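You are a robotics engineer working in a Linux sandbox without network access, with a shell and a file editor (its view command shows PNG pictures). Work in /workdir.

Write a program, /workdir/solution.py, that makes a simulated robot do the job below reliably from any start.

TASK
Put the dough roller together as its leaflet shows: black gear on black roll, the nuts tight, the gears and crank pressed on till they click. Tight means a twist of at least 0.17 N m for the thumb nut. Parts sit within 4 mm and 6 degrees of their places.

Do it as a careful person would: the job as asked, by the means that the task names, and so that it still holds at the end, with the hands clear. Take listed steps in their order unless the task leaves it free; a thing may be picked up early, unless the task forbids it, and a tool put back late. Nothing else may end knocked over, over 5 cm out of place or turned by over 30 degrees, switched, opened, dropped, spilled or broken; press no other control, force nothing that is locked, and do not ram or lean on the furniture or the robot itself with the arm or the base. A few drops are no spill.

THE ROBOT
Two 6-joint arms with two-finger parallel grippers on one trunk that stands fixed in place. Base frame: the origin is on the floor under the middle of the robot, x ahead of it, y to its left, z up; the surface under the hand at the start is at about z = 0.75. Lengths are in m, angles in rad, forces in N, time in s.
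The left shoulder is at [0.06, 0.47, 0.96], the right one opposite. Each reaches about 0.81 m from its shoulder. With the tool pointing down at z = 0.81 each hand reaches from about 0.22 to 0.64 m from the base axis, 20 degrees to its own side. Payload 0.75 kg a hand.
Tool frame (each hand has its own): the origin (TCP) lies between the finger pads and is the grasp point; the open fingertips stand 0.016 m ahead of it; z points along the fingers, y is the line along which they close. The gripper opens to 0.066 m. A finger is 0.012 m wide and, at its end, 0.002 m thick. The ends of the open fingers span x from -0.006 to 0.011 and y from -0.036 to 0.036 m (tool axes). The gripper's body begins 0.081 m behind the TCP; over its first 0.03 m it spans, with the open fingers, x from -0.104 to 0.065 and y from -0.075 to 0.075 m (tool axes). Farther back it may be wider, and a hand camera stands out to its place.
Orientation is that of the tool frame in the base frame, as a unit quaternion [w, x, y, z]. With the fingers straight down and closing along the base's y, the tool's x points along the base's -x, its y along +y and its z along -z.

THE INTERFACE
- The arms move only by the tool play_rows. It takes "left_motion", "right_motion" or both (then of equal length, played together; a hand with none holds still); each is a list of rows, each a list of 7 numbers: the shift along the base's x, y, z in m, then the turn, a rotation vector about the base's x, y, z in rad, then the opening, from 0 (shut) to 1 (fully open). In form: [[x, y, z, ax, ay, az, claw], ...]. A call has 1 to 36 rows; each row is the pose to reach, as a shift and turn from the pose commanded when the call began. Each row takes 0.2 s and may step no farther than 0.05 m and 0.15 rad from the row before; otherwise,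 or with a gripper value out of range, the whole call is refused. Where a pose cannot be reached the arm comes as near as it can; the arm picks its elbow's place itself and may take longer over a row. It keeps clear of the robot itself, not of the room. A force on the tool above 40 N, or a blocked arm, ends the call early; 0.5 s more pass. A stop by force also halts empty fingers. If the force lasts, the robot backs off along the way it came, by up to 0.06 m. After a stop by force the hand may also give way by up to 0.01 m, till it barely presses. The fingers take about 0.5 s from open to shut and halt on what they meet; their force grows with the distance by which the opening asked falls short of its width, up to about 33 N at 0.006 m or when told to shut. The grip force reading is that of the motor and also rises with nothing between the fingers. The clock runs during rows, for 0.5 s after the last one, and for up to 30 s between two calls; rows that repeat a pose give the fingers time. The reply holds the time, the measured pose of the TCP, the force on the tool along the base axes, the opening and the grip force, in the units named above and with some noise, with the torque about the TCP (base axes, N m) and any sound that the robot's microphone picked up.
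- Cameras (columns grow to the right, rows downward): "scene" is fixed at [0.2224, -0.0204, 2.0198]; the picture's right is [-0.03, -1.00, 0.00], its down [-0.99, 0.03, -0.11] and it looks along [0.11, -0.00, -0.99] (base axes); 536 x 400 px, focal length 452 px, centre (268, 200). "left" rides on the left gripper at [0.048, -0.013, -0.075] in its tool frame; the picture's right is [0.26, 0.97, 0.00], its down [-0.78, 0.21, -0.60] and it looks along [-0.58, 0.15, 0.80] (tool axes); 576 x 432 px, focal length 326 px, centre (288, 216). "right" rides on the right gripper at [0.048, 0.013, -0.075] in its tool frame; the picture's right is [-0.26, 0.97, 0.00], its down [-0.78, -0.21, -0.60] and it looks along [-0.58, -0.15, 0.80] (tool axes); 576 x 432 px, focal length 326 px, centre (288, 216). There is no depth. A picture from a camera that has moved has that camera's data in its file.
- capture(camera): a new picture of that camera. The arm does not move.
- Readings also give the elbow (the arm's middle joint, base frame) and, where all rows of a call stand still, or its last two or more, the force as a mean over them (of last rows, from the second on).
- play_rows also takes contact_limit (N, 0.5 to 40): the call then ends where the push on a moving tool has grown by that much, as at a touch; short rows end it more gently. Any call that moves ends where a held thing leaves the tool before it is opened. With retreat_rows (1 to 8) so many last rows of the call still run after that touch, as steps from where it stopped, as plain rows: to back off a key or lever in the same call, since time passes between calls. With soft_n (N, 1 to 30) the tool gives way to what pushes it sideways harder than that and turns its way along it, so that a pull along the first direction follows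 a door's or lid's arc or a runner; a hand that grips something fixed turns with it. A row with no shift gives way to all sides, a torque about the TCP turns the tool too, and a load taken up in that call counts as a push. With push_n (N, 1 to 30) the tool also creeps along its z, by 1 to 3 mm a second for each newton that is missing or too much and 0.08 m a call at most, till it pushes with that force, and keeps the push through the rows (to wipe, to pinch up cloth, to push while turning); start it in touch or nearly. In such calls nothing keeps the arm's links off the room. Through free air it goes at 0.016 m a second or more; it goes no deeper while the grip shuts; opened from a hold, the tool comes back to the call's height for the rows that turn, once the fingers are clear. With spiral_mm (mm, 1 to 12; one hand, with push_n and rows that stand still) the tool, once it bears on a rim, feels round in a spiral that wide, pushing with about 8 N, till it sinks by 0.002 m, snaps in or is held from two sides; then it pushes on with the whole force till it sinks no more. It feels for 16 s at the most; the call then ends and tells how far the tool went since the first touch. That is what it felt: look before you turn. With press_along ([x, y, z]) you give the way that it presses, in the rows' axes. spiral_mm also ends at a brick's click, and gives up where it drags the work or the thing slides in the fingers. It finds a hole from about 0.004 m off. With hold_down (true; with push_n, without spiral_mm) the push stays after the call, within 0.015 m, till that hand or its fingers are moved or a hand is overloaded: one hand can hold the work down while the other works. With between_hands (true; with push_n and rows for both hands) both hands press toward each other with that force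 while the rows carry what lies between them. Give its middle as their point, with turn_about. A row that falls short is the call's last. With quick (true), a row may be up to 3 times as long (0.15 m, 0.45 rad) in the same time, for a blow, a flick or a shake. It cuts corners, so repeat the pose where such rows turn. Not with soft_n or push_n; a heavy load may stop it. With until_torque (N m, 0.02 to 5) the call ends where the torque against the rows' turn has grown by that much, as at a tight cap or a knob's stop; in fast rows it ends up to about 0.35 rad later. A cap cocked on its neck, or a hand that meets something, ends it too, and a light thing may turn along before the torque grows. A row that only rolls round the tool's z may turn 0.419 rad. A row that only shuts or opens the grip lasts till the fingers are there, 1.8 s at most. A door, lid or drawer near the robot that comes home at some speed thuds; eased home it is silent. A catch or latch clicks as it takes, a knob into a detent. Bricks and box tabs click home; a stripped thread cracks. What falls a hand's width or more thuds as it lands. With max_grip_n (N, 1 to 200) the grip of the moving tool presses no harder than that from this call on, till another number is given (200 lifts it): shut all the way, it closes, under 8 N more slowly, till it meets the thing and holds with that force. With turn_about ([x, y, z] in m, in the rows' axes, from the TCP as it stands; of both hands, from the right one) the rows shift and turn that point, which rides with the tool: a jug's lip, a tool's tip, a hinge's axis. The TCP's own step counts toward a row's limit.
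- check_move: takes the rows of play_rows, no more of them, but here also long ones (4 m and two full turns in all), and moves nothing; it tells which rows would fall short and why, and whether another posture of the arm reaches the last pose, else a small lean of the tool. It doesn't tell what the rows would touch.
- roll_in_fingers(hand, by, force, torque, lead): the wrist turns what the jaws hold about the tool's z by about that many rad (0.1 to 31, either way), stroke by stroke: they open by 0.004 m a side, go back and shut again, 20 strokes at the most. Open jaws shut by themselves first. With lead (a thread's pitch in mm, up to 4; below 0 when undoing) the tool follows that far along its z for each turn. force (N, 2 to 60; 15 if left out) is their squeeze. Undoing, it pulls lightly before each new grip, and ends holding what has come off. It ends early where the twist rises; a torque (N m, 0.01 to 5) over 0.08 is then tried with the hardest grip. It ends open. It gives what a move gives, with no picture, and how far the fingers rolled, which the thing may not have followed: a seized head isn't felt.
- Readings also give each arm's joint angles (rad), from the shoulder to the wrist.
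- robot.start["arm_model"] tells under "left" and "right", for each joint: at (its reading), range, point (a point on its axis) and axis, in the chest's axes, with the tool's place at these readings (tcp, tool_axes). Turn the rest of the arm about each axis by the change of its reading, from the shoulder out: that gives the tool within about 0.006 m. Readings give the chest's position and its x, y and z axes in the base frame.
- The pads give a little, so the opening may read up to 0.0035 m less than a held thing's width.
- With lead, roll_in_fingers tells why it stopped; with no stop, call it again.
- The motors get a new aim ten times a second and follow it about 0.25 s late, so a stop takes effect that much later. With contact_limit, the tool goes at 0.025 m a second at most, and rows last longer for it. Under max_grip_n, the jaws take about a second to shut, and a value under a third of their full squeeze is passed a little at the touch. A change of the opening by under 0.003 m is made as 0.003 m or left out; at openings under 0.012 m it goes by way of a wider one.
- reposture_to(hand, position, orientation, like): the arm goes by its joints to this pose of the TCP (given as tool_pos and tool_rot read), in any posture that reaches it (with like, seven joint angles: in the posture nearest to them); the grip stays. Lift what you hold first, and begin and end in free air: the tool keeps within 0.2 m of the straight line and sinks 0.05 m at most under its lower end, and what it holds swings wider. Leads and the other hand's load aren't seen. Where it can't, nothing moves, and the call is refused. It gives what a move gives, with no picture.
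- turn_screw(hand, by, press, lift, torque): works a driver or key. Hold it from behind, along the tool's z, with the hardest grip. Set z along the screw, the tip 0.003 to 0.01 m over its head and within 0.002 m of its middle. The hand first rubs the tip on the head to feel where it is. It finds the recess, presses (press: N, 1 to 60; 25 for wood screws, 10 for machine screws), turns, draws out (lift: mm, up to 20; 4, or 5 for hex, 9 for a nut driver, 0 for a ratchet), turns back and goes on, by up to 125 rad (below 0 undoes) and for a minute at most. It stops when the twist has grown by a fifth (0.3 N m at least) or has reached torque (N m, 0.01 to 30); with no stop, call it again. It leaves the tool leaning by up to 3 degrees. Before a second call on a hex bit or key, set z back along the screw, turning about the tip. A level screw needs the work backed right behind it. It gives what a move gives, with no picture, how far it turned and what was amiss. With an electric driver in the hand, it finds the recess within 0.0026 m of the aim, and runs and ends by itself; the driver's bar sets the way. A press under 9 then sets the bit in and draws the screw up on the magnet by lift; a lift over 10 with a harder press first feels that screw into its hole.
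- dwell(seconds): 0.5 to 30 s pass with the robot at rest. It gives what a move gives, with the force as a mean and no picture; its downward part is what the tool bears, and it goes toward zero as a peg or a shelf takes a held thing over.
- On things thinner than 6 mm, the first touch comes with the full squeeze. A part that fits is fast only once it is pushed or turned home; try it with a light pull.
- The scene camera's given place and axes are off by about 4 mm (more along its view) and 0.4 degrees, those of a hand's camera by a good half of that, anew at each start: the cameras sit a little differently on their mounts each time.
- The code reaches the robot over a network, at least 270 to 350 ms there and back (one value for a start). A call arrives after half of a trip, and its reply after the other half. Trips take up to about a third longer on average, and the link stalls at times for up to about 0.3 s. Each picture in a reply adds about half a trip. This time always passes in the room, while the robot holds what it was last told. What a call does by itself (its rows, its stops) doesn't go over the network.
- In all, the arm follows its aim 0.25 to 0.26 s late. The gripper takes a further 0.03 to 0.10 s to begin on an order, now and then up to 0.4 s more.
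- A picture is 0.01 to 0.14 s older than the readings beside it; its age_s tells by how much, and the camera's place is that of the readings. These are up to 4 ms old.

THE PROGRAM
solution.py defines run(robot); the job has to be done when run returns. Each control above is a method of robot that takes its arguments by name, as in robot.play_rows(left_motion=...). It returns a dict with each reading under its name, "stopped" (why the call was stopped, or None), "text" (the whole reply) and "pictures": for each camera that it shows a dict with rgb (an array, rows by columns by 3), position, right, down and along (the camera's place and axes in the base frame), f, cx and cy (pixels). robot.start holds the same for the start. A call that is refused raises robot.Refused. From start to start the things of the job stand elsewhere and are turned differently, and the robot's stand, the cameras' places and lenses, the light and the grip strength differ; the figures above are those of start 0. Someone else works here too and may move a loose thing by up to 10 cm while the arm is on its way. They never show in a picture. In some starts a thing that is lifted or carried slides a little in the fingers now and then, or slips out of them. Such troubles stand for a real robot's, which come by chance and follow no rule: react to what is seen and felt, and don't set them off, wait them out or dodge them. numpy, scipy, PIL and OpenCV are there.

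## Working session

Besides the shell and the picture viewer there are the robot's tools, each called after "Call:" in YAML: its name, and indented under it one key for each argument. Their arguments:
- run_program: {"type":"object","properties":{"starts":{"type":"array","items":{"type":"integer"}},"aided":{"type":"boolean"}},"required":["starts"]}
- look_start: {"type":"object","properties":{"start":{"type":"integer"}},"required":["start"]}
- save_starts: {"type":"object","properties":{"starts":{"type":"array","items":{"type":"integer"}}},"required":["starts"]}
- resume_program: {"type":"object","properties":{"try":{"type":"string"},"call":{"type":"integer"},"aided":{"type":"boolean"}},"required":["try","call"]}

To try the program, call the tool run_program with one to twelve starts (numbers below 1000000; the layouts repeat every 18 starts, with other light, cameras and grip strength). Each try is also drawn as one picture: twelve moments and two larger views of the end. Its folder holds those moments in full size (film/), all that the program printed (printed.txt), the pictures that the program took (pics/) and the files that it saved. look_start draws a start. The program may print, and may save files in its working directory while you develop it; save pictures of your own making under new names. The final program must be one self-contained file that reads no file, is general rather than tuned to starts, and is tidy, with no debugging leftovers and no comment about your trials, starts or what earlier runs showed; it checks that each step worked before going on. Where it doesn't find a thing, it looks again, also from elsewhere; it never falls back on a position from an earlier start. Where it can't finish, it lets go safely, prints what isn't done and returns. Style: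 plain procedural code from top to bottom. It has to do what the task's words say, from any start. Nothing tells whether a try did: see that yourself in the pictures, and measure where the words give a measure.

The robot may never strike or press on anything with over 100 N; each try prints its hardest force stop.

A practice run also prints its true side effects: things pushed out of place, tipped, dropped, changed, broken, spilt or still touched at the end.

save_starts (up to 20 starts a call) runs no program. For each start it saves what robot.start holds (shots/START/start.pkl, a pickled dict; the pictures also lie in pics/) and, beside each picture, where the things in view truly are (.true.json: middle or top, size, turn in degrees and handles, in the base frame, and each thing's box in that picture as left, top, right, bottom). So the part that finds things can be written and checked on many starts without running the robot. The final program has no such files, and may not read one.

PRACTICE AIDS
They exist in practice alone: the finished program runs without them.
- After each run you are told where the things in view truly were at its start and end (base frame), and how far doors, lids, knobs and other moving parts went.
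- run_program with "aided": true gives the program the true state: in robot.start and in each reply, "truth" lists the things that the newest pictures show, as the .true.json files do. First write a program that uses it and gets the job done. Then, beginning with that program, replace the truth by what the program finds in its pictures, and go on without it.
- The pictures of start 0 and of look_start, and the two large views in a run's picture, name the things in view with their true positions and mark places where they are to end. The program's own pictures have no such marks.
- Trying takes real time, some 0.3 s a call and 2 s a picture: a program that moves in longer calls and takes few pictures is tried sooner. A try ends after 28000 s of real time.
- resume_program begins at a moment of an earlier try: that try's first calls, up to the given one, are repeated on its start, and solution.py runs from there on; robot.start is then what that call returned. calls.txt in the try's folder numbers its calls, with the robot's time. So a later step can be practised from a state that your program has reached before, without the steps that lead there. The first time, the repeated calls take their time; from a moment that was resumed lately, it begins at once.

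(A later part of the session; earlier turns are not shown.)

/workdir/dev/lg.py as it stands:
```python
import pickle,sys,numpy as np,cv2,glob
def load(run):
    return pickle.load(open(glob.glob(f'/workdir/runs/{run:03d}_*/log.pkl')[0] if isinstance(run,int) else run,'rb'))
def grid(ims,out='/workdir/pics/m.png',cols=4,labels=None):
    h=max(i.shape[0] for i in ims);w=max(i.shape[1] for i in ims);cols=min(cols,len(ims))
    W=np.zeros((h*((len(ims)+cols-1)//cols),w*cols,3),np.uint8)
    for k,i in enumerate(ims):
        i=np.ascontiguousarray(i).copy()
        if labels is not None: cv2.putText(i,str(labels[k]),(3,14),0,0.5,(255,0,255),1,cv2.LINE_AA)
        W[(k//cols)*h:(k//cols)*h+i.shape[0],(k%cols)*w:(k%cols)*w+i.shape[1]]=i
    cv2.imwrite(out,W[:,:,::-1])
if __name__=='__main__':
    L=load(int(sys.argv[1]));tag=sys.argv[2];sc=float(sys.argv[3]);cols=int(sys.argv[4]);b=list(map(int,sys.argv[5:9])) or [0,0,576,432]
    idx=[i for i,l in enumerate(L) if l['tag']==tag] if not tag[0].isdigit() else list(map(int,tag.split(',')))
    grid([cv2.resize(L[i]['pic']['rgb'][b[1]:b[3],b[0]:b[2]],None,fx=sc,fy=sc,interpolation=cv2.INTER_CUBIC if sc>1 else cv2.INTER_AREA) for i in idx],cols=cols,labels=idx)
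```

```bash
cd /workdir && cat src/80_fitting.py src/90_job.py
```

```text
# ---------------------------------------------------------------- putting parts into their seats

GIVE = np.array([6.4, 3.5, 2.2, 14, 7.4, 75]) * 1e-3
NUT_TWIST = 0.3
WRIST_END = 2.7
PRESSED = ('black gear', 'white gear', 'crank')


def move_frame(T):
    """The frame has been shifted, and with it all that is mounted on it."""
    frame = things_named('frame')[0]
    shift = lying_at(T[:3, 3], np.arctan2(T[1, 0], T[0, 0])) @ inv(lying_at(frame['T'][:3, 3], np.arctan2(frame['T'][1, 0], frame['T'][0, 0])))
    for thing in [frame] + [step['thing'] for step in STEPS if step['thing']]:
        thing['T'] = shift @ thing['T']


def fit_frame(views):
    """The frame in some views: where it is believed to be or, if that fits clearly better, shifted."""
    frame = things_named('frame')[0]
    fits = [fit(views, frame['shape'], frame['T'], belief([spread, spread, 0.0003, 0.001, 0.001, 5 * spread]), reaches, all_but(frame), 2)
            for spread, reaches in ((0.001, (10, 7, 5, 3, 2)), (0.008, (26, 18, 12, 8, 5, 3, 2)))]
    steady, moved = (found['edges'] @ found['counts'] / (found['counts'].sum() + 20) for found in fits)
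    found = fits[int(moved > steady + 0.03)]
    note('  frame', round(steady, 2), round(moved, 2), found['counts'], difference(found['seen'][-1], frame['T']) * [1000, 1000, 1000, 57, 57, 57])  #dev
    snap('frame', views, frame['shape'], found['seen'], all_but(frame))  #dev
    if max(steady, moved) < 0.27 and found['counts'].sum() > 120:
        frame['lost'] = True
        raise Setback('the frame is not where it was')
    if max(steady, moved) > 0.45 and found['counts'].sum() > 120 and mismatch(frame['shape'], fits[1]['T'], frame['T']) > 0.005:
        move_frame(fits[1]['T'])
    return found


def frame_seen(view):
    """The frame's pose as this view shows it, which takes the arm's remaining error out."""
    found = fit_frame([view])
    return found['seen'][0] if found['edges'][0] > 0.25 and found['counts'][0] > 30 else frame_pose()


def leading_point(shape, T, way):
    """The middle of the side of a part that goes in first."""
    corners = apply(T, shape['corners'])
    return T[:3, 3] + way * np.max((corners - T[:3, 3]) @ way)


def push(arm, tool, way, step=0.002):
    """Moves the tool toward a pose that may lie beyond a contact. Returns how far it stays short of it along the way."""
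    follow(arm, straight(arm, tool, step))
    return (tool[:3, 3] - tool_of(arm)[:3, 3]) @ way


def left_to_go(arm, T, way):
    return (T[:3, 3] - (tool_of(arm) @ arm['held']['in hand'])[:3, 3]) @ way


def seat_seen(arm, place, step):
    """Looks at the held part and the frame. Returns the pose of the seat (place, in the frame's axes) and the way in."""
    view = look(arm['hand'])
    see_held(arm, view)
    frame = frame_seen(view)
    return frame @ place, frame[:3, :3] @ step['way']


def hover(arm, place, step, height, within=0.4 * MM):
    """Lines the held part up with its seat, at a height before it."""
    shape = arm['held']['shape']
    for _ in range(3):
        T, way = seat_seen(arm, place, step)
        tool = tool_for(arm, shifted(T, -way * height))
        far = miss(arm, tool)
        if far > 0.003:
            glide(arm, tool, 0.006)
        line_up(arm, tool, leading_point(shape, shifted(T, -way * height), way), way, min(shape['radius'], 0.05), within)
        if far < 15 * within:
            break
    return T, way


def come_before(arm, hold, place, step):
    """Carries the held part to where it is still clear of the frame, and lines it up there."""
    T, way, cloud = frame_pose() @ place, frame_pose()[:3, :3] @ step['way'], obstacles()
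    if hand_room(tool_for(arm, T)[None], arm['held']['grasp']['opening'], cloud)[0] < -0.0015:
        raise Setback(f"the {step['name']} has turned too far in the fingers")
    height = step['entry'] + 0.013
    q = nearest_posture(arm, tool_for(arm, shifted(T, -way * height)), hold['q'])
    while clearance(arm, q, arm['width'], cloud)[0] < 0.009 and height < step['entry'] + 0.05:
        if not np.any(np.abs(postures(arm, tool_for(arm, shifted(T, -way * (height + 0.005))))[0] - q).max(1) < 0.5):
            break
        height += 0.005
        q = nearest_posture(arm, tool_for(arm, shifted(T, -way * height)), q)
    travel(arm, q)
    if height > step['entry'] + 0.014:
        hover(arm, place, step, height, 0.8 * MM)


def enter(arm, place, step, entry):
    """Starts the held part into its seat, feeling round the place if it meets something. Returns the seat's pose and the way in."""
    across = np.eye(3)[np.abs(step['way']) < 0.5]
    for offset in np.array([(0, 0), (0, 0), (1, 0), (-1, 0), (0, 1), (0, -1), (1.3, 1.3), (-1.3, -1.3), (1.3, -1.3), (-1.3, 1.3)]) @ across * MM:
        T, way = hover(arm, shifted(place, offset), step, entry + 0.003)
        tool = tool_for(arm, shifted(T, -way * (entry - 0.006)))
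        short = push(arm, tool, way)
        note('  entry', offset * 1000, round(short * 1000, 1), difference(tool_of(arm), tool)[:3] * 1000)  #dev
        if short < 0.003:
            return T, way
        glide(arm, shifted(tool_of(arm), -way * 0.005), 0.004)
    raise Setback(f"the {step['name']} does not go in")


def slide_in(arm, T, way, end):
    """Slides the held part on till it is so far from its seat (below 0: bears on it). Returns how far it is from its seat then."""
    for depth in list(np.arange(left_to_go(arm, T, way) - 0.018, max(end, 0) + 0.004, -0.018)) + [0.002] * (end < 0) + [end]:
        short = push(arm, tool_for(arm, shifted(T, -way * depth)), way, 0.003)
        note('  slide', round(depth * 1000), round(short * 1000, 1))  #dev
        if short + depth > 0.003 and short > 0.003:
            short = push(arm, tool_for(arm, shifted(T, -way * (depth + short - 0.012))), way, 0.003)
            note('  harder', round(short * 1000, 1))  #dev
            if short > 0.009:
                break
    return left_to_go(arm, T, way)


def lower_in(arm, place, step, started):
    """Puts a loosely fitting part into its seat. The cover passes the nuts and gears a little aside and is then started anew."""
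    stages = {'cover': [(step['entry'], 2.2 * MM, 0.021), (0.0145, 0, -0.004)]}.get(step['name'], [(step['entry'], 0, -0.004)])
    for entry, aside, end in [(0.005, 0, -0.004)] if started else stages:
        for attempt in range(3):
            T, way = enter(arm, shifted(place, aside * EX), step, entry)
            left = slide_in(arm, T, way, end)
            if left < max(end, 0) + 0.0035 or (attempt == 2 and left < 0.008):
                break
            note('  jammed', round(left * 1000, 1))  #dev
            glide(arm, tool_for(arm, shifted(T, -way * (entry + 0.004))), 0.005)
        else:
            raise Setback(f"the {step['name']} jams")
    return True


def press_on(arm, place, step, started):
    """Presses a gear or the crank along its shaft till it snaps home. The joints are aimed so that the push is straight."""
    T, way = seat_seen(arm, place, step) if started else enter(arm, place, step, step['entry'])
    SOUNDS.clear()
    force, left = 0, left_to_go(arm, T, way)
    for _ in range(40):
        stride = 0.008 if left > 0.012 else 0.003
        aims = aims_along(arm, straight(arm, tool_for(arm, shifted(T, -way * (left - stride))), 0.002))[0]
        play({arm['hand']: aims + GIVE * (way @ jacobian(arm, arm['q'], T[:3, 3] - way * left)[:3]) * force})
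        check_grip(arm)
        gone, left = left - left_to_go(arm, T, way), left_to_go(arm, T, way)
        note('  press', force, 'left', round(left * 1000, 1), felt(arm), difference(tool_of(arm), tool_for(arm, shifted(T, -way * left))) * [1000, 1000, 1000, 57, 57, 57])  #dev
        if any('snap' in sound or 'click' in sound for sound in SOUNDS):
            return True
        if force > 42 or left < -0.012:
            break
        force = force + 4 if gone < 0.4 * stride else max(force - 2 * (gone > stride), 0)
    return False


def tighten(arm):
    """Turns on in small steps with the full grip. Returns whether the twist rose to what a tight nut takes."""
    set_fingers(arm, 0, max_grip_n=200)
    twist = 0
    for turned in range(16):
        reply = spin(arm, 0.06 if twist < 0.18 else 0.03)
        twist = -np.array(reply[arm['hand'] + '_torque']) @ tool_of(arm)[:3, 2]
        note('   twist', round(twist, 2), round(arm['q'][5], 3))  #dev
        if twist > NUT_TWIST:
            return True
        if turned > 3 and twist < 0.11:
            break
    return False


def screw_on(arm, place, step, started):
    """Runs a nut down its stud with strokes of the wrist and tightens it."""
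    T, way = seat_seen(arm, place, step) if started else enter(arm, place, step, step['entry'])
    left = left_to_go(arm, T, way) if started else slide_in(arm, T, way, 0.003)
    tip_height, turned = (T[:3, 3] - tool_for(arm, T)[:3, 3]) @ way, 0
    for _ in range(14):
        set_fingers(arm, 0, max_grip_n=15)
        check_grip(arm)
        before = arm['q'][5] * arm['side']
        stopped = spin(arm, max(WRIST_END - 0.6 - before, 0.01), until_torque=0.12)['stopped']
        turned += arm['q'][5] * arm['side'] - before
        note('  stroke', round(turned, 1), bool(stopped), in_frame(arm), felt(arm))  #dev
        if (stopped or turned > 36 or started) and tighten(arm):
            return True
        set_fingers(arm, arm['held']['grasp']['opening'], max_grip_n=200)
        spin(arm, -WRIST_END - arm['q'][5] * arm['side'])
        left = max(min(left, 0.006 - turned / (2 * np.pi) * MM), 0)
        R = tool_of(arm)[:3, :3]
        tool = pose(T[:3, 3] - way * (tip_height + left / 2), turn(np.cross(R[:, 2], way)) @ R)
        if miss(arm, tool) > 0.0015:
            glide(arm, tool, 0.004, 0.0012)
    return False


def check_seat(arm, thing, step):
    """Measures how a part sits in the frame. Returns its offset from its place: a shift and a turn in the frame's axes."""
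    shape, others = thing['shape'], all_but(thing)
    views = [look(arm['hand'])]
    views += close_views(arm, marks_of(thing), 1, others, views)
    anchors = fit_frame(views)
    for view, seen, edges, count in zip(views, anchors['seen'], anchors['edges'], anchors['counts']):
        if edges > 0.25 and count > 30:
            view['T'] = frame_pose() @ inv(seen) @ view['T']
    home = aligned(shape, frame_pose() @ step['T'], thing['T'])

    def fitted(T, spreads, reaches):
        return judge(views, shape, fit(views, shape, T, belief(spreads), reaches, others, 0.5), others)
    seated = fitted(home, [0.002, 0.002, 0.0005, 0.005, 0.005, 0.02], (5, 4, 3, 2))
    free = max([fitted(T, [0.004] * 3 + [0.08] * 3, (12, 8, 6, 4, 3, 2)) for T in (home, thing['T'])], key=lambda f: f['quality'])
    found = free if free['quality'] > seated['quality'] + 0.04 else seated
    thing.update(T=aligned(shape, found['T'], home), views=views)
    offset = difference(inv(frame_pose()) @ thing['T'], inv(frame_pose()) @ home)
    note('  seat', round(seated['quality'], 2), round(free['quality'], 2), found['counts'], offset * [1000, 1000, 1000, 57, 57, 57], 'truth', truth_seat(step))  #dev
    snap('seat', views, shape, found['seen'], others)  #dev
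    return offset if found['quality'] > 0.25 else np.ones(6)


# ---------------------------------------------------------------- the job

def easiest_part(steps):
    """The part to fetch next for one of these seats; one that was left half in comes first."""
    name = steps[0]['name']
    for step in steps:
        if step['thing']:
            return step['thing']
    if not any(thing['state'] == 'loose' for thing in things_named(name)):
        take_stock(look_round(), 0.3)
    things = [thing for thing in things_named(name) if thing['state'] == 'loose']
    if not things:
        raise Setback(f'no {name} is to be seen')
    return things[0] if len(things) == 1 else min(things, key=lambda thing: min(plan(thing, steps)['cost'], 30) + thing.get('setbacks', 0))


def make_room(thing, steps):
    """Moves aside a loose part that keeps the hand from this one or from its seat."""
    spots = np.array([middle_of(thing)] + [(frame_pose() @ step['T'])[:3, 3] for step in steps])
    others = sorted([other for other in loose_things() if other is not thing], key=lambda other: norm(spots - middle_of(other)).min())[:4]
    for ignored in [[other] for other in others] + [others[:count] for count in range(2, len(others) + 1)]:
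        if plan(thing, steps, ignored)['cost'] < np.inf:
            return put_aside(ignored[-1], (spots[:, None] + np.c_[circle(0.06), np.zeros(24)]).reshape(-1, 3))
    raise Setback(f"no way to bring the {thing['shape']['name']} to its seat")


def is_seated(step, offset):
    """Whether a part is in its place. The rolls have some end play, which the gears and the crank share."""
    play = 0.003 * (step['name'] in PRESSED or 'roll' in step['name'])
    shift = offset[:3] - np.clip(offset[0], -play, play) * EX
    return norm(shift) < 0.0028 and norm(offset[3:] * (step['name'] != 'crank', 1, 1)) < 0.07


def work_on(steps):
    """One carry toward filling one of some seats for the same kind of part."""
    thing = easiest_part(steps)
    started = thing.pop('started', False)
    if started:
        steps = [step for step in steps if step['thing'] is thing]
    else:
        inspect(thing)
    thing['setbacks'] = thing.get('setbacks', 0) + 1
    way = plan(thing, steps)
    note('PLAN', steps[0]['name'], round(float(way['cost']), 1), *(way['cost'] < np.inf and (way['start']['arm']['hand'], way['start']['grasp']['point'] * 1000, way['start']['tool'][:3, 2], way['end']['tool'][:3, 2], way['step'] and way['step']['T'][:2, 3] * 1000) or ()))  #dev
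    if way['cost'] == np.inf:
        return make_room(thing, steps)
    arm, step = way['start']['arm'], way['step']
    pick(thing, way['start'])
    for other in steps:
        other['thing'] = None
    if not step:
        thing['setbacks'] -= 2
        return set_down(arm, way['end'])
    place = inv(frame_pose()) @ way['end']['T']
    keep(cam='state', state=state(), call=NOW['calls'], tag='picked')  #dev
    if not started:
        come_before(arm, way['end'], place, step)
    thing['way'] = frame_pose()[:3, :3] @ step['way'] * (step['entry'] + 0.015)
    home = (press_on if step['name'] in PRESSED else screw_on if step['name'] == 'nut' else lower_in)(arm, place, step, started)
    let_go(arm, thing['grasp']['opening'])
    step['thing'] = thing
    offset = check_seat(arm, thing, step)
    if home and is_seated(step, offset):
        step['done'], thing['state'] = True, 'fixed'
    elif step['name'] == 'tray' and norm(offset[:3]) < 0.015:
        thing.update(started=True, way=-0.008 * EZ)
    elif step['name'] in PRESSED + ('nut',) and norm(np.cross(offset[:3], step['way'])) < 0.004 and -offset[:3] @ step['way'] < step['entry'] - 0.003:
        thing.update(started=True, way=thing['way'] * 0.001)
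    note('STEP', step['name'], 'done' if step['done'] else 'NOT DONE')  #dev
    keep(cam='state', state=state(), call=NOW['calls'], tag=step['name'])  #dev


def withdraw(arm):
    """Takes a hand out of a tight spot: a held part back along its way in, an empty hand back along its fingers."""
    thing = arm['held']
    if thing and 'way' in thing:
        way, cloud = thing.pop('way'), obstacles()
        for _ in range(int(norm(way) / 0.015) + 3):
            if clearance(arm, arm['q'], arm['width'], cloud)[0] > 0.006:
                break
            glide(arm, shifted(tool_of(arm), -unit(way) * 0.015), 0.005)
    elif not thing and (arm['claw'] == 0 or clearance(arm, arm['q'], arm['width'], obstacles())[0] < 0.004):
        let_go(arm, max(arm['width'] + 0.008, 0.02))


def recover():
    """After a setback: frees both hands and, if need be, finds the frame again."""
    for arm in ARMS.values():
        for remedy in (check_grip, withdraw, lambda arm: arm['held'] and put_down(arm)):
            try:
                remedy(arm)
            except Setback as setback:
                note('RECOVERY SETBACK', setback)  #dev
    if things_named('frame')[0].pop('lost', False):
        find_frame_again()


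def keep_trying(task, finished, attempts):
    for _ in range(attempts):
        if finished():
            break
        try:
            if any(arm['held'] for arm in ARMS.values()) or things_named('frame')[0].get('lost'):
                recover()
            else:
                task()
        except Setback as setback:
            note('SETBACK', setback)  #dev
            recover()
    return finished()


def assemble():
    for name in dict.fromkeys(step['name'] for step in STEPS):
        steps = [step for step in STEPS if step['name'] == name]
        if not keep_trying(lambda: work_on([step for step in steps if not step['done']]), lambda: all(step['done'] for step in steps), 6 + 6 * len(steps)):
            return


def get_ready():
    views = survey()
    if take_stock(views, 0.45):
        take_stock(views + look_round(), 0.3)
    keep(cam='state', state=state(), call=NOW['calls'], tag='surveyed')  #dev
    keep_trying(bring_frame_near, lambda: norm(working_place()[:3, 3] - frame_pose()[:3, 3]) < 0.009, 5)
    keep(cam='state', state=state(), call=NOW['calls'], tag='ready')  #dev


def run(robot):
    LINK['robot'] = robot
    set_up_arms(robot.start)
    get_ready()
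    assemble()
    for arm in ARMS.values():
        park(arm)
    missing = [step['name'] for step in STEPS if not step['done']]
    print('Not done: ' + ', '.join(missing) if missing else 'The dough roller is put together.')
```

```bash
cd /workdir && cat src/85_frame.py dev/hooks.py dev/full.py dev/res.sh dev/tr.sh build.sh
```

```text
# ---------------------------------------------------------------- bringing the frame within reach

STUDS = np.array([(x, y, 0.114) for x in (-0.0701, 0.0701) for y in (-0.0441, 0.0441)])
FOOTPRINT = np.array([(x, y, 0) for x in np.linspace(-0.125, 0.125, 26) for y in np.linspace(-0.075, 0.075, 16)])


def working_place():
    """The place nearest to the frame's own from which each stud can be reached with a hand pointing straight down."""
    T = frame_pose()
    xs, ys, yaws = np.meshgrid(np.arange(TABLE['near'] + 0.06, T[0, 3] + 0.005, 0.005), T[1, 3] + np.arange(-0.09, 0.091, 0.005),
                               np.arctan2(T[1, 0], T[0, 0]) + np.radians(np.arange(-12, 12.1, 2)))
    places = poses(np.c_[xs.ravel(), ys.ravel(), np.full(xs.size, T[2, 3])], turns(2, yaws.ravel()))

    def placed(points):
        return points @ np.swapaxes(places[:, :3, :3], 1, 2) + places[:, None, :3, 3]
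    reach = np.min([norm(placed(STUDS)[..., :2] - arm['shoulder'][:2]) for arm in ARMS.values()], 0).max(1)
    outline = placed(FOOTPRINT[[0, 7, 15, -16, -8, -1]])
    cost = norm(places[:, :3, 3] - T[:3, 3]) + 0.1 * np.abs(yaws.ravel() + np.pi / 2) + 300 * np.maximum(reach - 0.555, 0) ** 2
    cost += 3 * np.maximum(TABLE['near'] + 0.004 - outline[..., 0].min(1), 0)
    for board in things_named('rack board', 'gear board'):
        gaps = (np.abs(apply(inv(board['T']), outline)[..., :2]) - board['shape']['solids'][0].max((0, 1))[:2]).max(-1).min(1)
        cost += 30 * np.maximum(0.012 - gaps, 0)
    return places[cost.argmin()]


def between_poses(A, B, count):
    return np.array([nudged(A, difference(B, A) * share) for share in np.linspace(0, 1, count)])


def corridor_to(place):
    return np.vstack([apply(T, FOOTPRINT) for T in between_poses(frame_pose(), place, 4)])


def frame_holds(place):
    """A grasp on the frame for each hand that suits the whole way to the place, with the hands clear of each other."""
    frame = things_named('frame')[0]
    cloud, stops, options = obstacles(frame), between_poses(frame['T'], place, 3), []
    for arm in ARMS.values():
        options.append([])
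        for grasp in grasps_of(frame['shape']):
            stances = [stance(arm, T @ grasp['tools'][0], grasp, -0.002 * EZ, cloud) for T in stops]
            if all(q is not None for _, q in stances) and np.abs(stances[0][1] - stances[-1][1]).max() < 1.5:
                qs = np.array([q for _, q in stances])
                options[-1].append(dict(arm=arm, grasp=grasp, q=qs[0], cost=grasp['cost'] + np.mean([cost for cost, _ in stances]),
                                        balls=arm_balls(arm, qs + joint_error(arm, qs))))
    pairs = [(a, b) for a in options[0] for b in options[1] if a['grasp']['point'][0] < 0 < b['grasp']['point'][0]
             and (norm(a['balls'][0][:, :, None] - b['balls'][0][:, None]) - a['balls'][1] - a['balls'][1][:, None]).min() > 0.015]
    if not pairs:
        raise Setback('no way to hold the frame')
    return min(pairs, key=lambda pair: pair[0]['cost'] + pair[1]['cost'])


def put_aside(thing, keep_out):
    """Moves a loose part to a free spot away from some points."""
    inspect(thing)
    grasps, cloud = grasps_of(thing['shape']), obstacles(thing)
    holds = cheapest_way(site(thing['T'], way_out(thing), grasps), None, staging(thing['shape'], grasps, cloud, keep_out), grasps, cloud)[1]
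    if not holds:
        raise Setback(f"no way to move the {thing['shape']['name']}")
    pick(thing, holds[0])
    set_down(holds[0]['arm'], holds[1])


def drag(holds, place):
    """Slides the frame to a place with both hands."""
    frame, arms = things_named('frame')[0], [hold['arm'] for hold in holds]
    for arm, hold in zip(arms, holds):
        arm['claw'] = hold['grasp']['opening'] / OPEN
        on_frame = hold['grasp']['tools'][0]
        travel(arm, straight(arm, backed(frame['T'] @ on_frame, STAND_OFF), 0.02, hold['q'])[-1])
        tool = frame_seen(look(arm['hand'])) @ on_frame
        glide(arm, backed(tool, 0.02), within=0.0015)
        glide(arm, tool, 0.005, 0.002)
    if all([grip(arm, hold['grasp']) for arm, hold in zip(arms, holds)]):
        start, lead = frame['T'], np.zeros(6)
        seats = [inv(start) @ tool_of(arm) for arm in arms]
        before = np.array([apply(tool_of(arm), (0, 0, 0.01)) for arm in arms])
        for _ in range(12):
            change = difference(place, frame['T'])
            note('  drag', change * [1000, 1000, 1000, 57, 57, 57], lead[:3] * 1000, [NOW['read'][h + '_contact_force'] for h in ARMS])  #dev
            if norm(change[:2]) < 0.003 and abs(change[5]) < 0.025:
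                break
            goal = nudged(frame['T'], change * min(1, 0.05 / norm(change[:2])))
            stops = between_poses(frame['T'], nudged(goal, lead), 12)[1:]
            paths = {arm['hand']: aims_along(arm, [nearest_posture(arm, T @ on_frame, arm['q']) for T in stops])[0] for arm, on_frame in zip(arms, seats)}
            stopped = play(paths)['stopped']
            after = np.array([apply(tool_of(arm), (0, 0, 0.01)) for arm in arms])
            spin = np.cross(unit(before[1] - before[0]), unit(after[1] - after[0]))[2]
            frame['T'] = nudged(start, np.r_[(after - before).mean(0) * (1, 1, 0), 0, 0, np.arcsin(spin)], before.mean(0))
            lead = np.clip(lead + 0.8 * difference(goal, frame['T']), -np.array([0.025, 0.015, 0, 0, 0, 0.1]), [0.025, 0.015, 0, 0, 0, 0.1])
            if stopped:
                break
        play({arm['hand']: [resting_aim(arm, arm['q'])] * 2 for arm in arms})
    for arm, hold in zip(arms, holds):
        let_go(arm, hold['grasp']['opening'])


def refit_frame():
    """Measures the frame anew with both hands' cameras and adds the pictures to their calibration."""
    frame, views = things_named('frame')[0], []
    for arm in ARMS.values():
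        views += close_views(arm, apply(frame['T'], STUDS * (1, 1, 0.6)), 3, ())
    for reaches in ((16, 12, 8, 6, 4, 3), (4, 3, 2)):
        found = fit(views, frame['shape'], frame['T'], belief(LYING_FLAT), reaches, all_but(frame), 3)
        move_frame(found['T'])
        new = sightings_of(frame, views, found)
        calibrate(SIGHTINGS + new, views)
    note('frame refit', found['edges'], np.array([s['misfit'] for s in new]), truth_error(frame['shape'], frame['T']))  #dev
    SIGHTINGS.extend(new)


def forget_frame():
    """What was seen of the frame so far still calibrates the arms, but no longer tells where the frame is."""
    frame = things_named('frame')[0]
    before = dict(frame)
    SIGHTINGS[:] = [dict(s, thing=before) if s['thing'] is frame else s for s in SIGHTINGS]


def find_frame_again():
    for arm in ARMS.values():
        park(arm)
    forget_frame()
    scene = look('scene')
    move_frame(find_landmark(scene, 'frame', clues([scene], KINDS['frame'], 1, (), 0.07)[0], 0.06, 44)['T'])
    THINGS.pop()
    refit_frame()


def bring_frame_near():
    place = working_place()
    corridor = corridor_to(place)
    for thing in loose_things():
        if cKDTree(corridor[:, :2]).query(apply(thing['T'], cloud_of(thing['shape']))[:, :2])[0].min() < 0.012:
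            put_aside(thing, np.vstack([corridor + shift for shift in (0.03 * EY, -0.03 * EY, -0.08 * EX)]))
    holds = frame_holds(place)
    forget_frame()
    drag(holds, place)
    refit_frame()


# ======== dev hooks
import pickle, time, traceback, sys
np.set_printoptions(precision=2, suppress=True, linewidth=170)
LOGF = open('log.pkl', 'wb'); TR = open('trace.txt', 'w', buffering=1); NOW = dict(clock=0, calls=0, pics=0, read=None, truth=None)
def note(*a): print(f"[{NOW['calls']} {NOW['clock']:.0f}s cpu{time.process_time():.0f} p{NOW['pics']}]", *a, file=TR)
def keep(**d): pickle.dump(d, LOGF); LOGF.flush()
def state():
    return dict(arms={h: {k: v for k, v in a.items() if k not in ('held', 'sample view')} for h, a in ARMS.items()}, scene=SCENE_CALIBRATION.copy(), table=dict(TABLE), casts=dict(CASTS),
                things=[dict({k: v for k, v in t.items() if k not in ('shape', 'views', 'taken from')}, name=t['shape']['name']) for t in THINGS], held={h: [t is a['held'] for t in THINGS] for h, a in ARMS.items()},
                steps=[next((k for k, t in enumerate(THINGS) if t is step['thing']), None) for step in STEPS], done=[step['done'] for step in STEPS])
class Spy:
    def __init__(s, r): s.r = r; s.Refused = r.Refused; s.start = r.start; NOW['read'] = r.start
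    def __getattr__(s, name):
        def f(**kw):
            NOW['calls'] += 1
            try: r = getattr(s.r, name)(**kw)
            except s.Refused as e: NOW['calls'] -= 1; note('REFUSED', name, e, kw.get('like'), ARMS[kw['hand']]['q'] if 'hand' in kw else ''); raise
            if r.get('truth'): NOW['truth'] = r['truth']
            if name == 'capture':
                p = dict(r['pictures'][kw['camera']]); p['rgb'] = cv2.imencode('.png', p['rgb'])[1]
                keep(cam=kw['camera'], pic=p, read={k: v for k, v in NOW['read'].items() if k not in ('pictures', 'arm_model', 'truth')}, truth=r.get('truth'), state=state(), call=NOW['calls'], where=[f.name for f in traceback.extract_stack()[-7:-1]])
                NOW['pics'] += 1
            else:
                NOW['read'] = r; NOW['clock'] = r['clock']
                extra = [l for l in r['text'].split('\n') if not l.startswith(('left_', 'right_', 'clock', 'chest', 'left joints allow', 'right joints allow')) and l.strip()]
                if r['stopped'] or extra or name not in ('play_rows', 'reposture_to'): note(name, r['stopped'], ' | '.join(extra)[:400])
                NOW['extra'] = extra
            return r
        return f
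def begin(robot):
    LINK['robot'] = r = Spy(robot)
    if 'BLOB' in globals():
        import base64, zlib
        s = pickle.loads(zlib.decompress(base64.b64decode(BLOB))); NOW['calls'] = s['call']; s = s['state']
        start = r.dwell(seconds=0.5); set_up_arms(dict(start, pictures={h: r.capture(camera=h)['pictures'][h] for h in ('left', 'right')}))
        SCENE_CALIBRATION[:] = s['scene']; TABLE.update(s['table']); CASTS.update(s['casts'])
        for t in s['things']: THINGS.append(dict(t, shape=KINDS[t['name']], views=[]))
        for h, a in ARMS.items():
            a.update(s['arms'][h]); a['aim'] = None
            a['held'] = next((t for t, k in zip(THINGS, s['held'][h]) if k), None)
        take_readings(start)
        for h, a in ARMS.items():
            w = a['width']; a['width'] = OPEN; a['sample view'] = dict(look(h), image=None); a['width'] = w
        for step, k in zip(STEPS, s.get('steps', [])): step['thing'] = None if k is None else THINGS[k]
        for step, k in zip(STEPS, s.get('done', [])): step['done'] = k
    else: set_up_arms(robot.start)
def run(robot):
    begin(robot)
    try: experiment(robot)
    except BaseException: note(traceback.format_exc()); print('EXC', traceback.format_exc().split('\n')[-2][:150])
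    keep(cam='state', state=state())
NAMES={'frame':'roller frame','tray':'flour catcher','guard':'finger guard','chute':'feed chute','block':'bearing block','bar':'clamp bar','cover':'gear cover','nut':'thumb nut','white gear':'white roll gear','black gear':'black roll gear','drive roll':'drive roll','idler roll':'idler roll','crank':'crank'}
TRUTH = {}; SNAPS = []
def truth_of(name, c):
    tt = [t for t in (NOW['truth'] or []) if NAMES[name] in t['name']]
    return min(tt, key=lambda t: norm(c - t['centre'])) if tt else None
def truth_error(shape, T):
    c = apply(T, shape['middle']); t = truth_of(shape['name'], c)
    return f"at {np.round(c * 1000)} up {T[2, :3]}" + (f" err {np.round((c - t['centre']) * 1000)} tilt {t.get('tilt')}" if t else '')
def truth_seat(step):
    f = truth_of('frame', np.zeros(3)); c = apply(frame_pose() @ step['T'], KINDS[step['name']]['middle']); t = truth_of(step['name'], c)
    if not (f and t): return None
    F = pose(np.array(f['centre']) * (1, 1, 0) + 0.75 * EZ, frame_pose()[:3, :3])
    return np.round((apply(inv(F), t['centre']) - apply(step['T'], KINDS[step['name']]['middle'])) * 1000, 1), t.get('tilt'), t.get('turn')
def snap(tag, views, shape, seen, others=()):
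    for view, T in zip(views, seen):
        im = (255 * (np.clip((view['image'] / 15.) ** 2 - 8, 0, 255) / 255) ** 0.8).astype(np.uint8)
        idx = edges_in_view(view, shape, T, others)[0]
        keep(cam='snap', tag=tag + ' ' + shape['name'], call=NOW['calls'], jpg=cv2.imencode('.jpg', im, [cv2.IMWRITE_JPEG_QUALITY, 88])[1], uv=project(view, apply(T, shape['edge'][idx]))[0].astype(np.float32))
def pic(tag, hand):
    v = look(hand); im = (255 * (np.clip((v['image'] / 15.) ** 2 - 8, 0, 255) / 255) ** 0.8).astype(np.uint8)
    keep(cam='snap', tag=tag, call=NOW['calls'], jpg=cv2.imencode('.jpg', im, [cv2.IMWRITE_JPEG_QUALITY, 88])[1], uv=np.zeros((0, 2))); return v
def in_frame(arm): return apply(inv(frame_pose()), tool_of(arm)[:3, 3]) * 1000
def felt(arm): r = NOW['read']; h = arm['hand']; return f"F {r[h + '_contact_force']} T {r[h + '_torque']} w {r[h + '_gripper_width']} g {r[h + '_grasp_force']}"
def truths(name): return [(np.round(np.array(t['centre']) * 1000, 1), {k: v for k, v in t.items() if k not in ('centre', 'name', 'size', 'box', 'boxes', 'top')}) for t in NOW['truth'] or [] if NAMES[name] in t['name']]
def experiment(robot):
    if 'BLOB' not in globals(): get_ready()
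    assemble()
    for arm in ARMS.values(): park(arm)
    print('not done', [step['name'] for step in STEPS if not step['done']], round(NOW['clock']))
#!/bin/bash
# res.sh RUN START CALL script... : build with the state saved at that call
cd /workdir; python3 - "$1" "$2" "$3" > /tmp/blob.py <<'P'
import sys,pickle,zlib,base64;sys.path.insert(0,'dev');from sn import stream
L=[l for l in stream(*sys.argv[1:3]) if 'state' in l and l.get('call')==int(sys.argv[3])]
print('BLOB=%r'%base64.b64encode(zlib.compress(pickle.dumps(dict(call=L[-1]['call'],state=L[-1]['state'])))))
P
shift 3; ./build.sh /tmp/blob.py "$@"
#!/bin/bash
# tr.sh RUN START [pattern] [width]: compact trace
f=$(printf "/workdir/runs/%03d_start%s/trace.txt" $1 $2)
grep -E "${3:-PLAN|SETBACK|STEP|  seat|Traceback|Error|jammed}" $f | sed -E 's/ cpu[0-9]+ p[0-9]+//; s/ +/ /g; s/\[ /[/g; s/array//g; s/-0\. /0 /g' | cut -c1-${4:-170}
#!/bin/bash
# ./build.sh [dev script]  -> solution.py
cd /workdir; if [ -n "$1" ]; then cat src/*.py dev/hooks.py "$@" > solution.py; else cat src/*.py | grep -v '#dev$' > solution.py; fi; python3 -m py_compile solution.py && wc -l solution.py
```

```bash
cd /workdir && grep -n "REFUSED" runs/018_start9/trace.txt | head -3 | cut -c1-500; tail -3 runs/018_start9/trace.txt | cut -c1-200; tail -2 runs/014_start9/trace.txt | cut -c1-200; cat dev/t9.py; cat dev/t8.py; ls runs
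```

```text
334:[1276 3005s cpu94 p177] REFUSED reposture_to it found no way there; nothing moved
336:[1277 3005s cpu95 p177] REFUSED reposture_to it found no way there; nothing moved
338:[1278 3005s cpu95 p177] REFUSED reposture_to it found no way there; nothing moved
[1282 3005s cpu97 p177] RECOVERY SETBACK posture refused: it found no way there; nothing moved
[1283 3005s cpu98 p177] REFUSED reposture_to it found no way there; nothing moved
[1283 3005s cpu98 p177] RECOVERY SETBACK posture refused: it found no way there; nothing moved
[474 1130s cpu62 p114]   lower -4 6.0
[480 1140s cpu62 p116]   seat 0.57 [333 379] [-0.24  0.32  0.18  0.19 -3.93  0.08] truth (array([-1.1,  1.3, -0. ]), 0, None)
exec(open('dev/t8.py').read().split("if __name__")[0])
def feas(where,grasps,cloud):
    out=[];why={}
    for k,h,g,tw in zip(*np.nonzero(np.isfinite(where['costs']))):
        tool=where['places'][k]@grasps[g]['tools'][tw];arm=ARMS[HANDS[h]];c,q=stance(arm,tool,grasps[g],where['way'],nearby(cloud,tool[None,:3,3],0.27))
        if q is not None: out.append((round(c,1),HANDS[h][0],int(g),[p['point'] is grasps[g]['point'] for p in PINCHES[nm]].index(True),int(np.degrees(np.arccos(-tool[2,2])))))
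        else:
            gp=hand_room(tool[None],grasps[g]['opening'],cloud)[0];w='hand' if gp<0.0008 else 'ik/way';why[w]=why.get(w,0)+1;why['best']=max(why.get('best',-99),round(gp*1000,1))
    best={}
    for o in sorted(out)[::-1]: best[o[1],o[3]]=o
    return len(out),' '.join(f'{o[1]}p{o[3]}:{o[0]:.1f}/{o[4]}d' for o in sorted(best.values())[:14]),{k:float(v) for k,v in why.items()}
if __name__=='__main__':
  n=int(sys.argv[1]);world(n);P=working_place();things_named('frame')[0]['T']=P
  tree=cKDTree(corridor_to(P)[:,:2])
  for t in THINGS:
    if t['state']=='loose' and tree.query(apply(t['T'],t['shape']['corners'])[:,:2])[0].min()<0.015: aside(t)
  for i,s in enumerate(STEPS):
    nm=s['name'];t=[t for t in things_named(nm) if t['state']=='loose'][0]
    if str(i) in sys.argv[2].split(','):
        grasps,cloud=grasps_of(t['shape']),obstacles(t);c=apply(t['T'],t['shape']['corners'])
        print(i,nm,'at',middle_of(t)*1000,'d',[round(float(norm((middle_of(t)-a['shoulder'])[:2])),3) for a in ARMS.values()],'up',t['T'][2,:3],'x',t['T'][:3,0],'low',round((c[:,2]-floor_under(c)).min()*1000,1));print('  start',*feas(site(t['T'],way_out(t),grasps),grasps,cloud));print('  goal',*feas(seat_site([s],grasps),grasps,cloud))
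    t['T']=frame_pose()@s['T'];t['state']='fixed'
exec(open('dev/lib.py').read())
def world(n):
    set_up_arms(pickle.load(open(f'shots/{n}/start.pkl','rb')));THINGS.clear()
    for a,T in pickle.load(open(f'dev/things{n}.pkl','rb')): THINGS.append(dict(shape=KINDS[a],T=T,state='fixed' if a in('frame','leaflet') or 'board' in a else 'loose'))
    V,F=calibrated(n) if 0 else (0,0)
    TABLE.update(near=[apply(t['T'],t['shape']['corners'])[:,0].min() for t in things_named('rack board','gear board')][0]-0.035,right=-0.69)
    for t in THINGS[4:]: t['T']=settled(t['shape'],t['T'])
def aside(t):
    cells,ti=free_spots(t['shape']['radius'],obstacles(t),np.vstack([corridor_to(frame_pose())]));t['T']=settled(t['shape'],shifted(t['T'],(cells[3]-middle_of(t))*(1,1,0)))
    c=apply(t['T'],t['shape']['corners']);t['T']=shifted(t['T'],-EZ*(c[:,2]-floor_under(c)).min())
def desc(h): 
    z=h['tool'][:3,2];return f"{h['arm']['hand'][0]}{[p['point'] is h['grasp']['point'] for p in PINCHES[nm]].index(True)}:{np.degrees(np.arccos(-z[2])):.0f}"
if __name__=='__main__':
  for n in map(int,sys.argv[1:]):
    world(n);t0=time.time();P=working_place();nm='frame'
    try: hs=frame_holds(P);o=[(h['grasp']['point']*1000).round().tolist()+[round(h['cost'],1)] for h in hs]
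    except Setback as e: o=e
    C=corridor_to(P);tree=cKDTree(C[:,:2])
    blk=[t for t in THINGS if t['state']=='loose' and tree.query(apply(t['T'],t['shape']['corners'])[:,:2])[0].min()<0.015]
    print(n,'near',TABLE['near'].round(3),frame_pose()[:2,3]*1000,P[:2,3]*1000,np.degrees(np.arctan2(P[1,0],P[0,0])).round(),o,[t['shape']['name'] for t in blk],round(time.time()-t0,1))
    things_named('frame')[0]['T']=P
    for t in blk: aside(t)
    out=''
    for s in STEPS:
        nm=s['name'];c=[t for t in things_named(nm) if t['state']=='loose'];t0=time.time()
        if not c: continue
        t=c[0];out+=f' {nm[:5]}'
        for hop in range(4):
            r=plan(t,[s])
            if r['cost']==np.inf: out+=' NONE';break
            out+=f' {desc(r["start"])}>{desc(r["end"])[1:].split(":")[1]}';t['T']=r['end']['T']
            if r['step']: break
        out+=f' ({time.time()-t0:.0f});' if time.time()-t0>2 else ';'
        t['T']=frame_pose()@s['T'];t['state']='fixed'
    print(out,flush=True)
002_start1
003_start0
004_start0
005_start0
006_start0
007_start15
008_start15
008_start2
009_start3
010_start0
011_start0
011_start1
011_start2
011_start3
011_start4
011_start5
011_start6
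011_start7
011_start8
012_start12
012_start9
013_start12
013_start9
014_start6
014_start7
014_start9
015_start9
016_start9
017_start9
018_start9
```

```bash
cd /workdir && cat dev/lib.py dev/sn.py dev/w1.py dev/ed.py
```

```text
import sys,glob,time,pickle; sys.path.insert(0,'/workdir/dev')
for f in sorted(glob.glob('/workdir/src/*.py')): exec(compile(open(f).read(),f,'exec'))
from lg import load,grid
np.set_printoptions(precision=2,suppress=True,linewidth=170)
def show(view,items,sc=1,size=None,centre=None,others=(),cols=((255,0,255),(0,255,0),(0,200,255))):
    im=np.clip((view['image']/15.)**2-8,0,255);im=(255*(im/255)**0.8).astype(np.uint8)
    im[view['free']==0]=im[view['free']==0]*[1,0.8,0.8]
    if size is None: o=np.zeros(2);size=im.shape[1::-1]
    else:
        if centre is None: centre=project(view,apply(items[0][1],items[0][0]['middle']))[0]
        o=np.array(centre)-np.array(size)/2
    im=cv2.warpAffine(im,np.array([[sc,0,-o[0]*sc],[0,sc,-o[1]*sc]]),(int(size[0]*sc),int(size[1]*sc)),flags=cv2.INTER_CUBIC)
    for it in items:
        sh,T=it[:2];idx=edges_in_view(view,sh,T,[t for t in others if t['T'] is not T])[0]
        if len(idx)==0: continue
        for p in (project(view,apply(T,sh['edge'][idx]))[0]-o)*sc: cv2.circle(im,tuple(int(x) for x in np.round(p*16)),int(8+3*min(sc,2)),cols[it[2] if len(it)>2 else 0],-1,cv2.LINE_AA,4)
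    return im
def views11(n):
    L=load(f'/workdir/runs/011_start{n}/log.pkl');CASTS.clear();THINGS.clear();set_up_arms(L[0]['start']);return L
def view_of(l):
    take_readings(l['read']);return make_view(l['cam'],l['pic'])
def calibrated(n):
    L=views11(n);c,s,T=pickle.load(open(f'/workdir/dev/cal{n}.pkl','rb'));SCENE_CALIBRATION[:]=s
    for h in c: ARMS[h]['calibration'],ARMS[h]['mount']=c[h]
    V=[view_of(l) for l in L[1:]]
    for v,l in zip(V,L[1:]): v['tag']=l['tag'];v['l']=l
    return V,T
def rect(V,T,lo,hi,z,sc=2,step=20):
    # best-view mosaic on plane z of frame T (mm); picture right=+x, up=+y
    a=np.arange(lo[0],hi[0],1/sc);b=np.arange(hi[1],lo[1],-1/sc)
    P=apply(T,np.insert(np.stack(np.meshgrid(a,b),-1),2,z,axis=2)*MM);best=np.zeros(P.shape[:2]);out=np.zeros(P.shape,np.uint8)
    for v in V:
        uv,d=project(v,P);r=v['T'][:3,3]-P;w=in_sight(v,P)*v['f']/norm(r)*unit(r)[...,2]**4
        im=pixels(v['image'],uv);out[w>best]=im[w>best];best=np.maximum(best,w)
    out=(255*(np.clip((out/15.)**2-8,0,255)/255)**0.8).astype(np.uint8)
    for x in np.arange(np.ceil(lo[0]/step)*step,hi[0],step):
        for y in np.arange(np.ceil(lo[1]/step)*step,hi[1],step): cv2.circle(out,(int((x-lo[0])*sc),int((hi[1]-y)*sc)),1,(255,0,255),-1)
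        if x%(2*step)==0: cv2.putText(out,f'{x:.0f}',(int((x-lo[0])*sc)-10,out.shape[0]-3),0,0.35,(0,0,255),1,cv2.LINE_AA)
    for y in np.arange(np.ceil(lo[1]/step)*step,hi[1],step):
        if y%(2*step)==0: cv2.putText(out,f'{y:.0f}',(1,int((hi[1]-y)*sc)+4),0,0.35,(0,0,255),1,cv2.LINE_AA)
    return out
def flat(x,y,yaw=-90,z=0.75): return pose((x,y,z),turn(EZ*np.radians(yaw)))
from sn import stream
def enter_state(l):
    s=l['state'];SCENE_CALIBRATION[:]=s['scene'];TABLE.update(s['table']);CASTS.clear();CASTS.update(s['casts']);THINGS.clear()
    for t in s['things']: THINGS.append(dict(t,shape=KINDS[t['name']],views=[]))
    for h,a in s['arms'].items():
        ARMS[h]=dict(a);ARMS[h]['held']=next((t for t,k in zip(THINGS,s['held'][h]) if k),None)
    for step,k in zip(STEPS,s.get('steps',[])): step['thing']=None if k is None else THINGS[k]
    for step,k in zip(STEPS,s.get('done',[])): step['done']=k
def view_at(l):
    enter_state(l);return make_view(l['cam'],dict(l['pic'],rgb=cv2.imdecode(l['pic']['rgb'],1)))
def note(*a): print(*a) if LOUD[0] else None
LOUD=[1]
def snap(*a): pass
def truth_error(*a): return ''
# sn.py RUN START [tag-substring|call range a-b] [zoom] : shows snaps with overlay, cropped round the overlay
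import sys,glob,pickle,numpy as np,cv2
sys.path.insert(0,'/workdir/dev');from lg import grid
def stream(run,start):
    f=open(glob.glob(f'/workdir/runs/{int(run):03d}_start{start}/log.pkl')[0],'rb');L=[]
    while True:
        try:L.append(pickle.load(f))
        except Exception:return L
if __name__=='__main__':
    L=stream(*sys.argv[1:3]);sel=sys.argv[3].split(',');W=int(sys.argv[4]) if len(sys.argv)>4 else 380;ims=[];lab=[]
    def ok(l):
        r=[s for s in sel if s[0].isdigit()];t=[s for s in sel if not s[0].isdigit()]
        return (not r or any(int(s.split('-')[0])<=l['call']<=int(s.split('-')[-1]) for s in r)) and (not t or any(s in l['tag'] for s in t))
    for l in L:
        if l['cam']=='snap' and ok(l):
            im=cv2.imdecode(l['jpg'],1);uv=l['uv']
            if len(uv):c=(uv.min(0)+uv.max(0))/2;s=np.clip(np.ptp(uv,axis=0).max()*1.3,130,576)
            else:c=np.array([288,216]);s=576
            k=W/s;o=c-np.array([s,s*.8])/2
            im=cv2.warpAffine(im,np.array([[k,0,-o[0]*k],[0,k,-o[1]*k]]),(W,int(W*.8)),flags=cv2.INTER_CUBIC)
            for p in (uv-o)*k:cv2.circle(im,tuple(int(x) for x in np.round(p*16)),11,(255,0,255),-1,cv2.LINE_AA,4)
            ims.append(im);lab.append(f"{l['call']} {l['tag']}")
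    print(len(ims));grid(ims[:16],cols=max(1,1540//W),labels=lab)
# w1.py RUN START STEP [CALL]: why is there no plan
exec(open('dev/t9.py').read().split("if __name__=='__main__':\n  n=int")[0])
L=[l for l in stream(sys.argv[1],sys.argv[2]) if 'state' in l and l.get('call',1e9)<=float(sys.argv[4] if len(sys.argv)>4 else 1e9)];enter_state(L[-1]);s=STEPS[int(sys.argv[3])];nm=s['name']
print('frame',frame_pose()[:3,3],frame_pose()[:3,0],TABLE)
for t in things_named(nm):
    if t['state']=='fixed': continue
    t['state']='loose';grasps,cloud=grasps_of(t['shape']),obstacles(t);c=apply(t['T'],t['shape']['corners'])
    print(nm,'at',middle_of(t)*1000,'d',[round(float(norm((middle_of(t)-a['shoulder'])[:2])),3) for a in ARMS.values()],'up',t['T'][2,:3],'x',t['T'][:3,0],'low',round((c[:,2]-floor_under(c)).min()*1000,1));print('  start',*feas(site(t['T'],way_out(t),grasps),grasps,cloud));print('  goal',*feas(seat_site([s],grasps),grasps,cloud))
if len(sys.argv)>5:
    where=site(t['T'],way_out(t),grasps);n=0
    for k,h,g,tw in sorted(zip(*np.nonzero(np.isfinite(where['costs']))),key=lambda i:where['costs'][i]+grasps[i[2]]['cost'])[:8]:
        tool=where['places'][k]@grasps[g]['tools'][tw];arm=ARMS[HANDS[h]];way=where['way']
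        tools = np.array([tool, backed(tool, STAND_OFF / 3), backed(tool, STAND_OFF), shifted(tool, -way / 2), shifted(tool, -way)]);qs=postures(arm,tools)
        print(HANDS[h],tool[:3,2],qs[0,0],arm_room(arm,qs[:,0],True)*1000,hand_room(tools,grasps[g]['opening'],cloud)*1000,[(o['shape']['name'],round(hand_room(tools[:1],grasps[g]['opening'],apply(o['T'],cloud_of(o['shape'])))[0]*1000,1)) for o in all_but(t) if hand_room(tools[:1],grasps[g]['opening'],apply(o['T'],cloud_of(o['shape'])))[0]<0.003])
def sub(f,a,b,n=1):
    p='/workdir/'+(f if '/' in f else [x for x in __import__('glob').glob('src/'+f+'_*.py',root_dir='/workdir')][0]);s=open(p).read()
    assert s.count(a)>=1,('missing',f,a[:60]);assert n==0 or s.count(a)==n,('count',s.count(a),f,a[:60])
    open(p,'w').write(s.replace(a,b))
def fn(f,name,new):
    import re
    p='/workdir/'+(f if '/' in f else [x for x in __import__('glob').glob('src/'+f+'_*.py',root_dir='/workdir')][0]);s=open(p).read()
    m=re.search(r'^def '+name+r'\(.*?\n(?=\n\n\S|\Z)',s,re.S|re.M);assert m,name
    open(p,'w').write(s[:m.start()]+(new.strip('\n')+'\n' if new.strip() else '')+s[m.end()+(0 if new.strip() else 2):])
```

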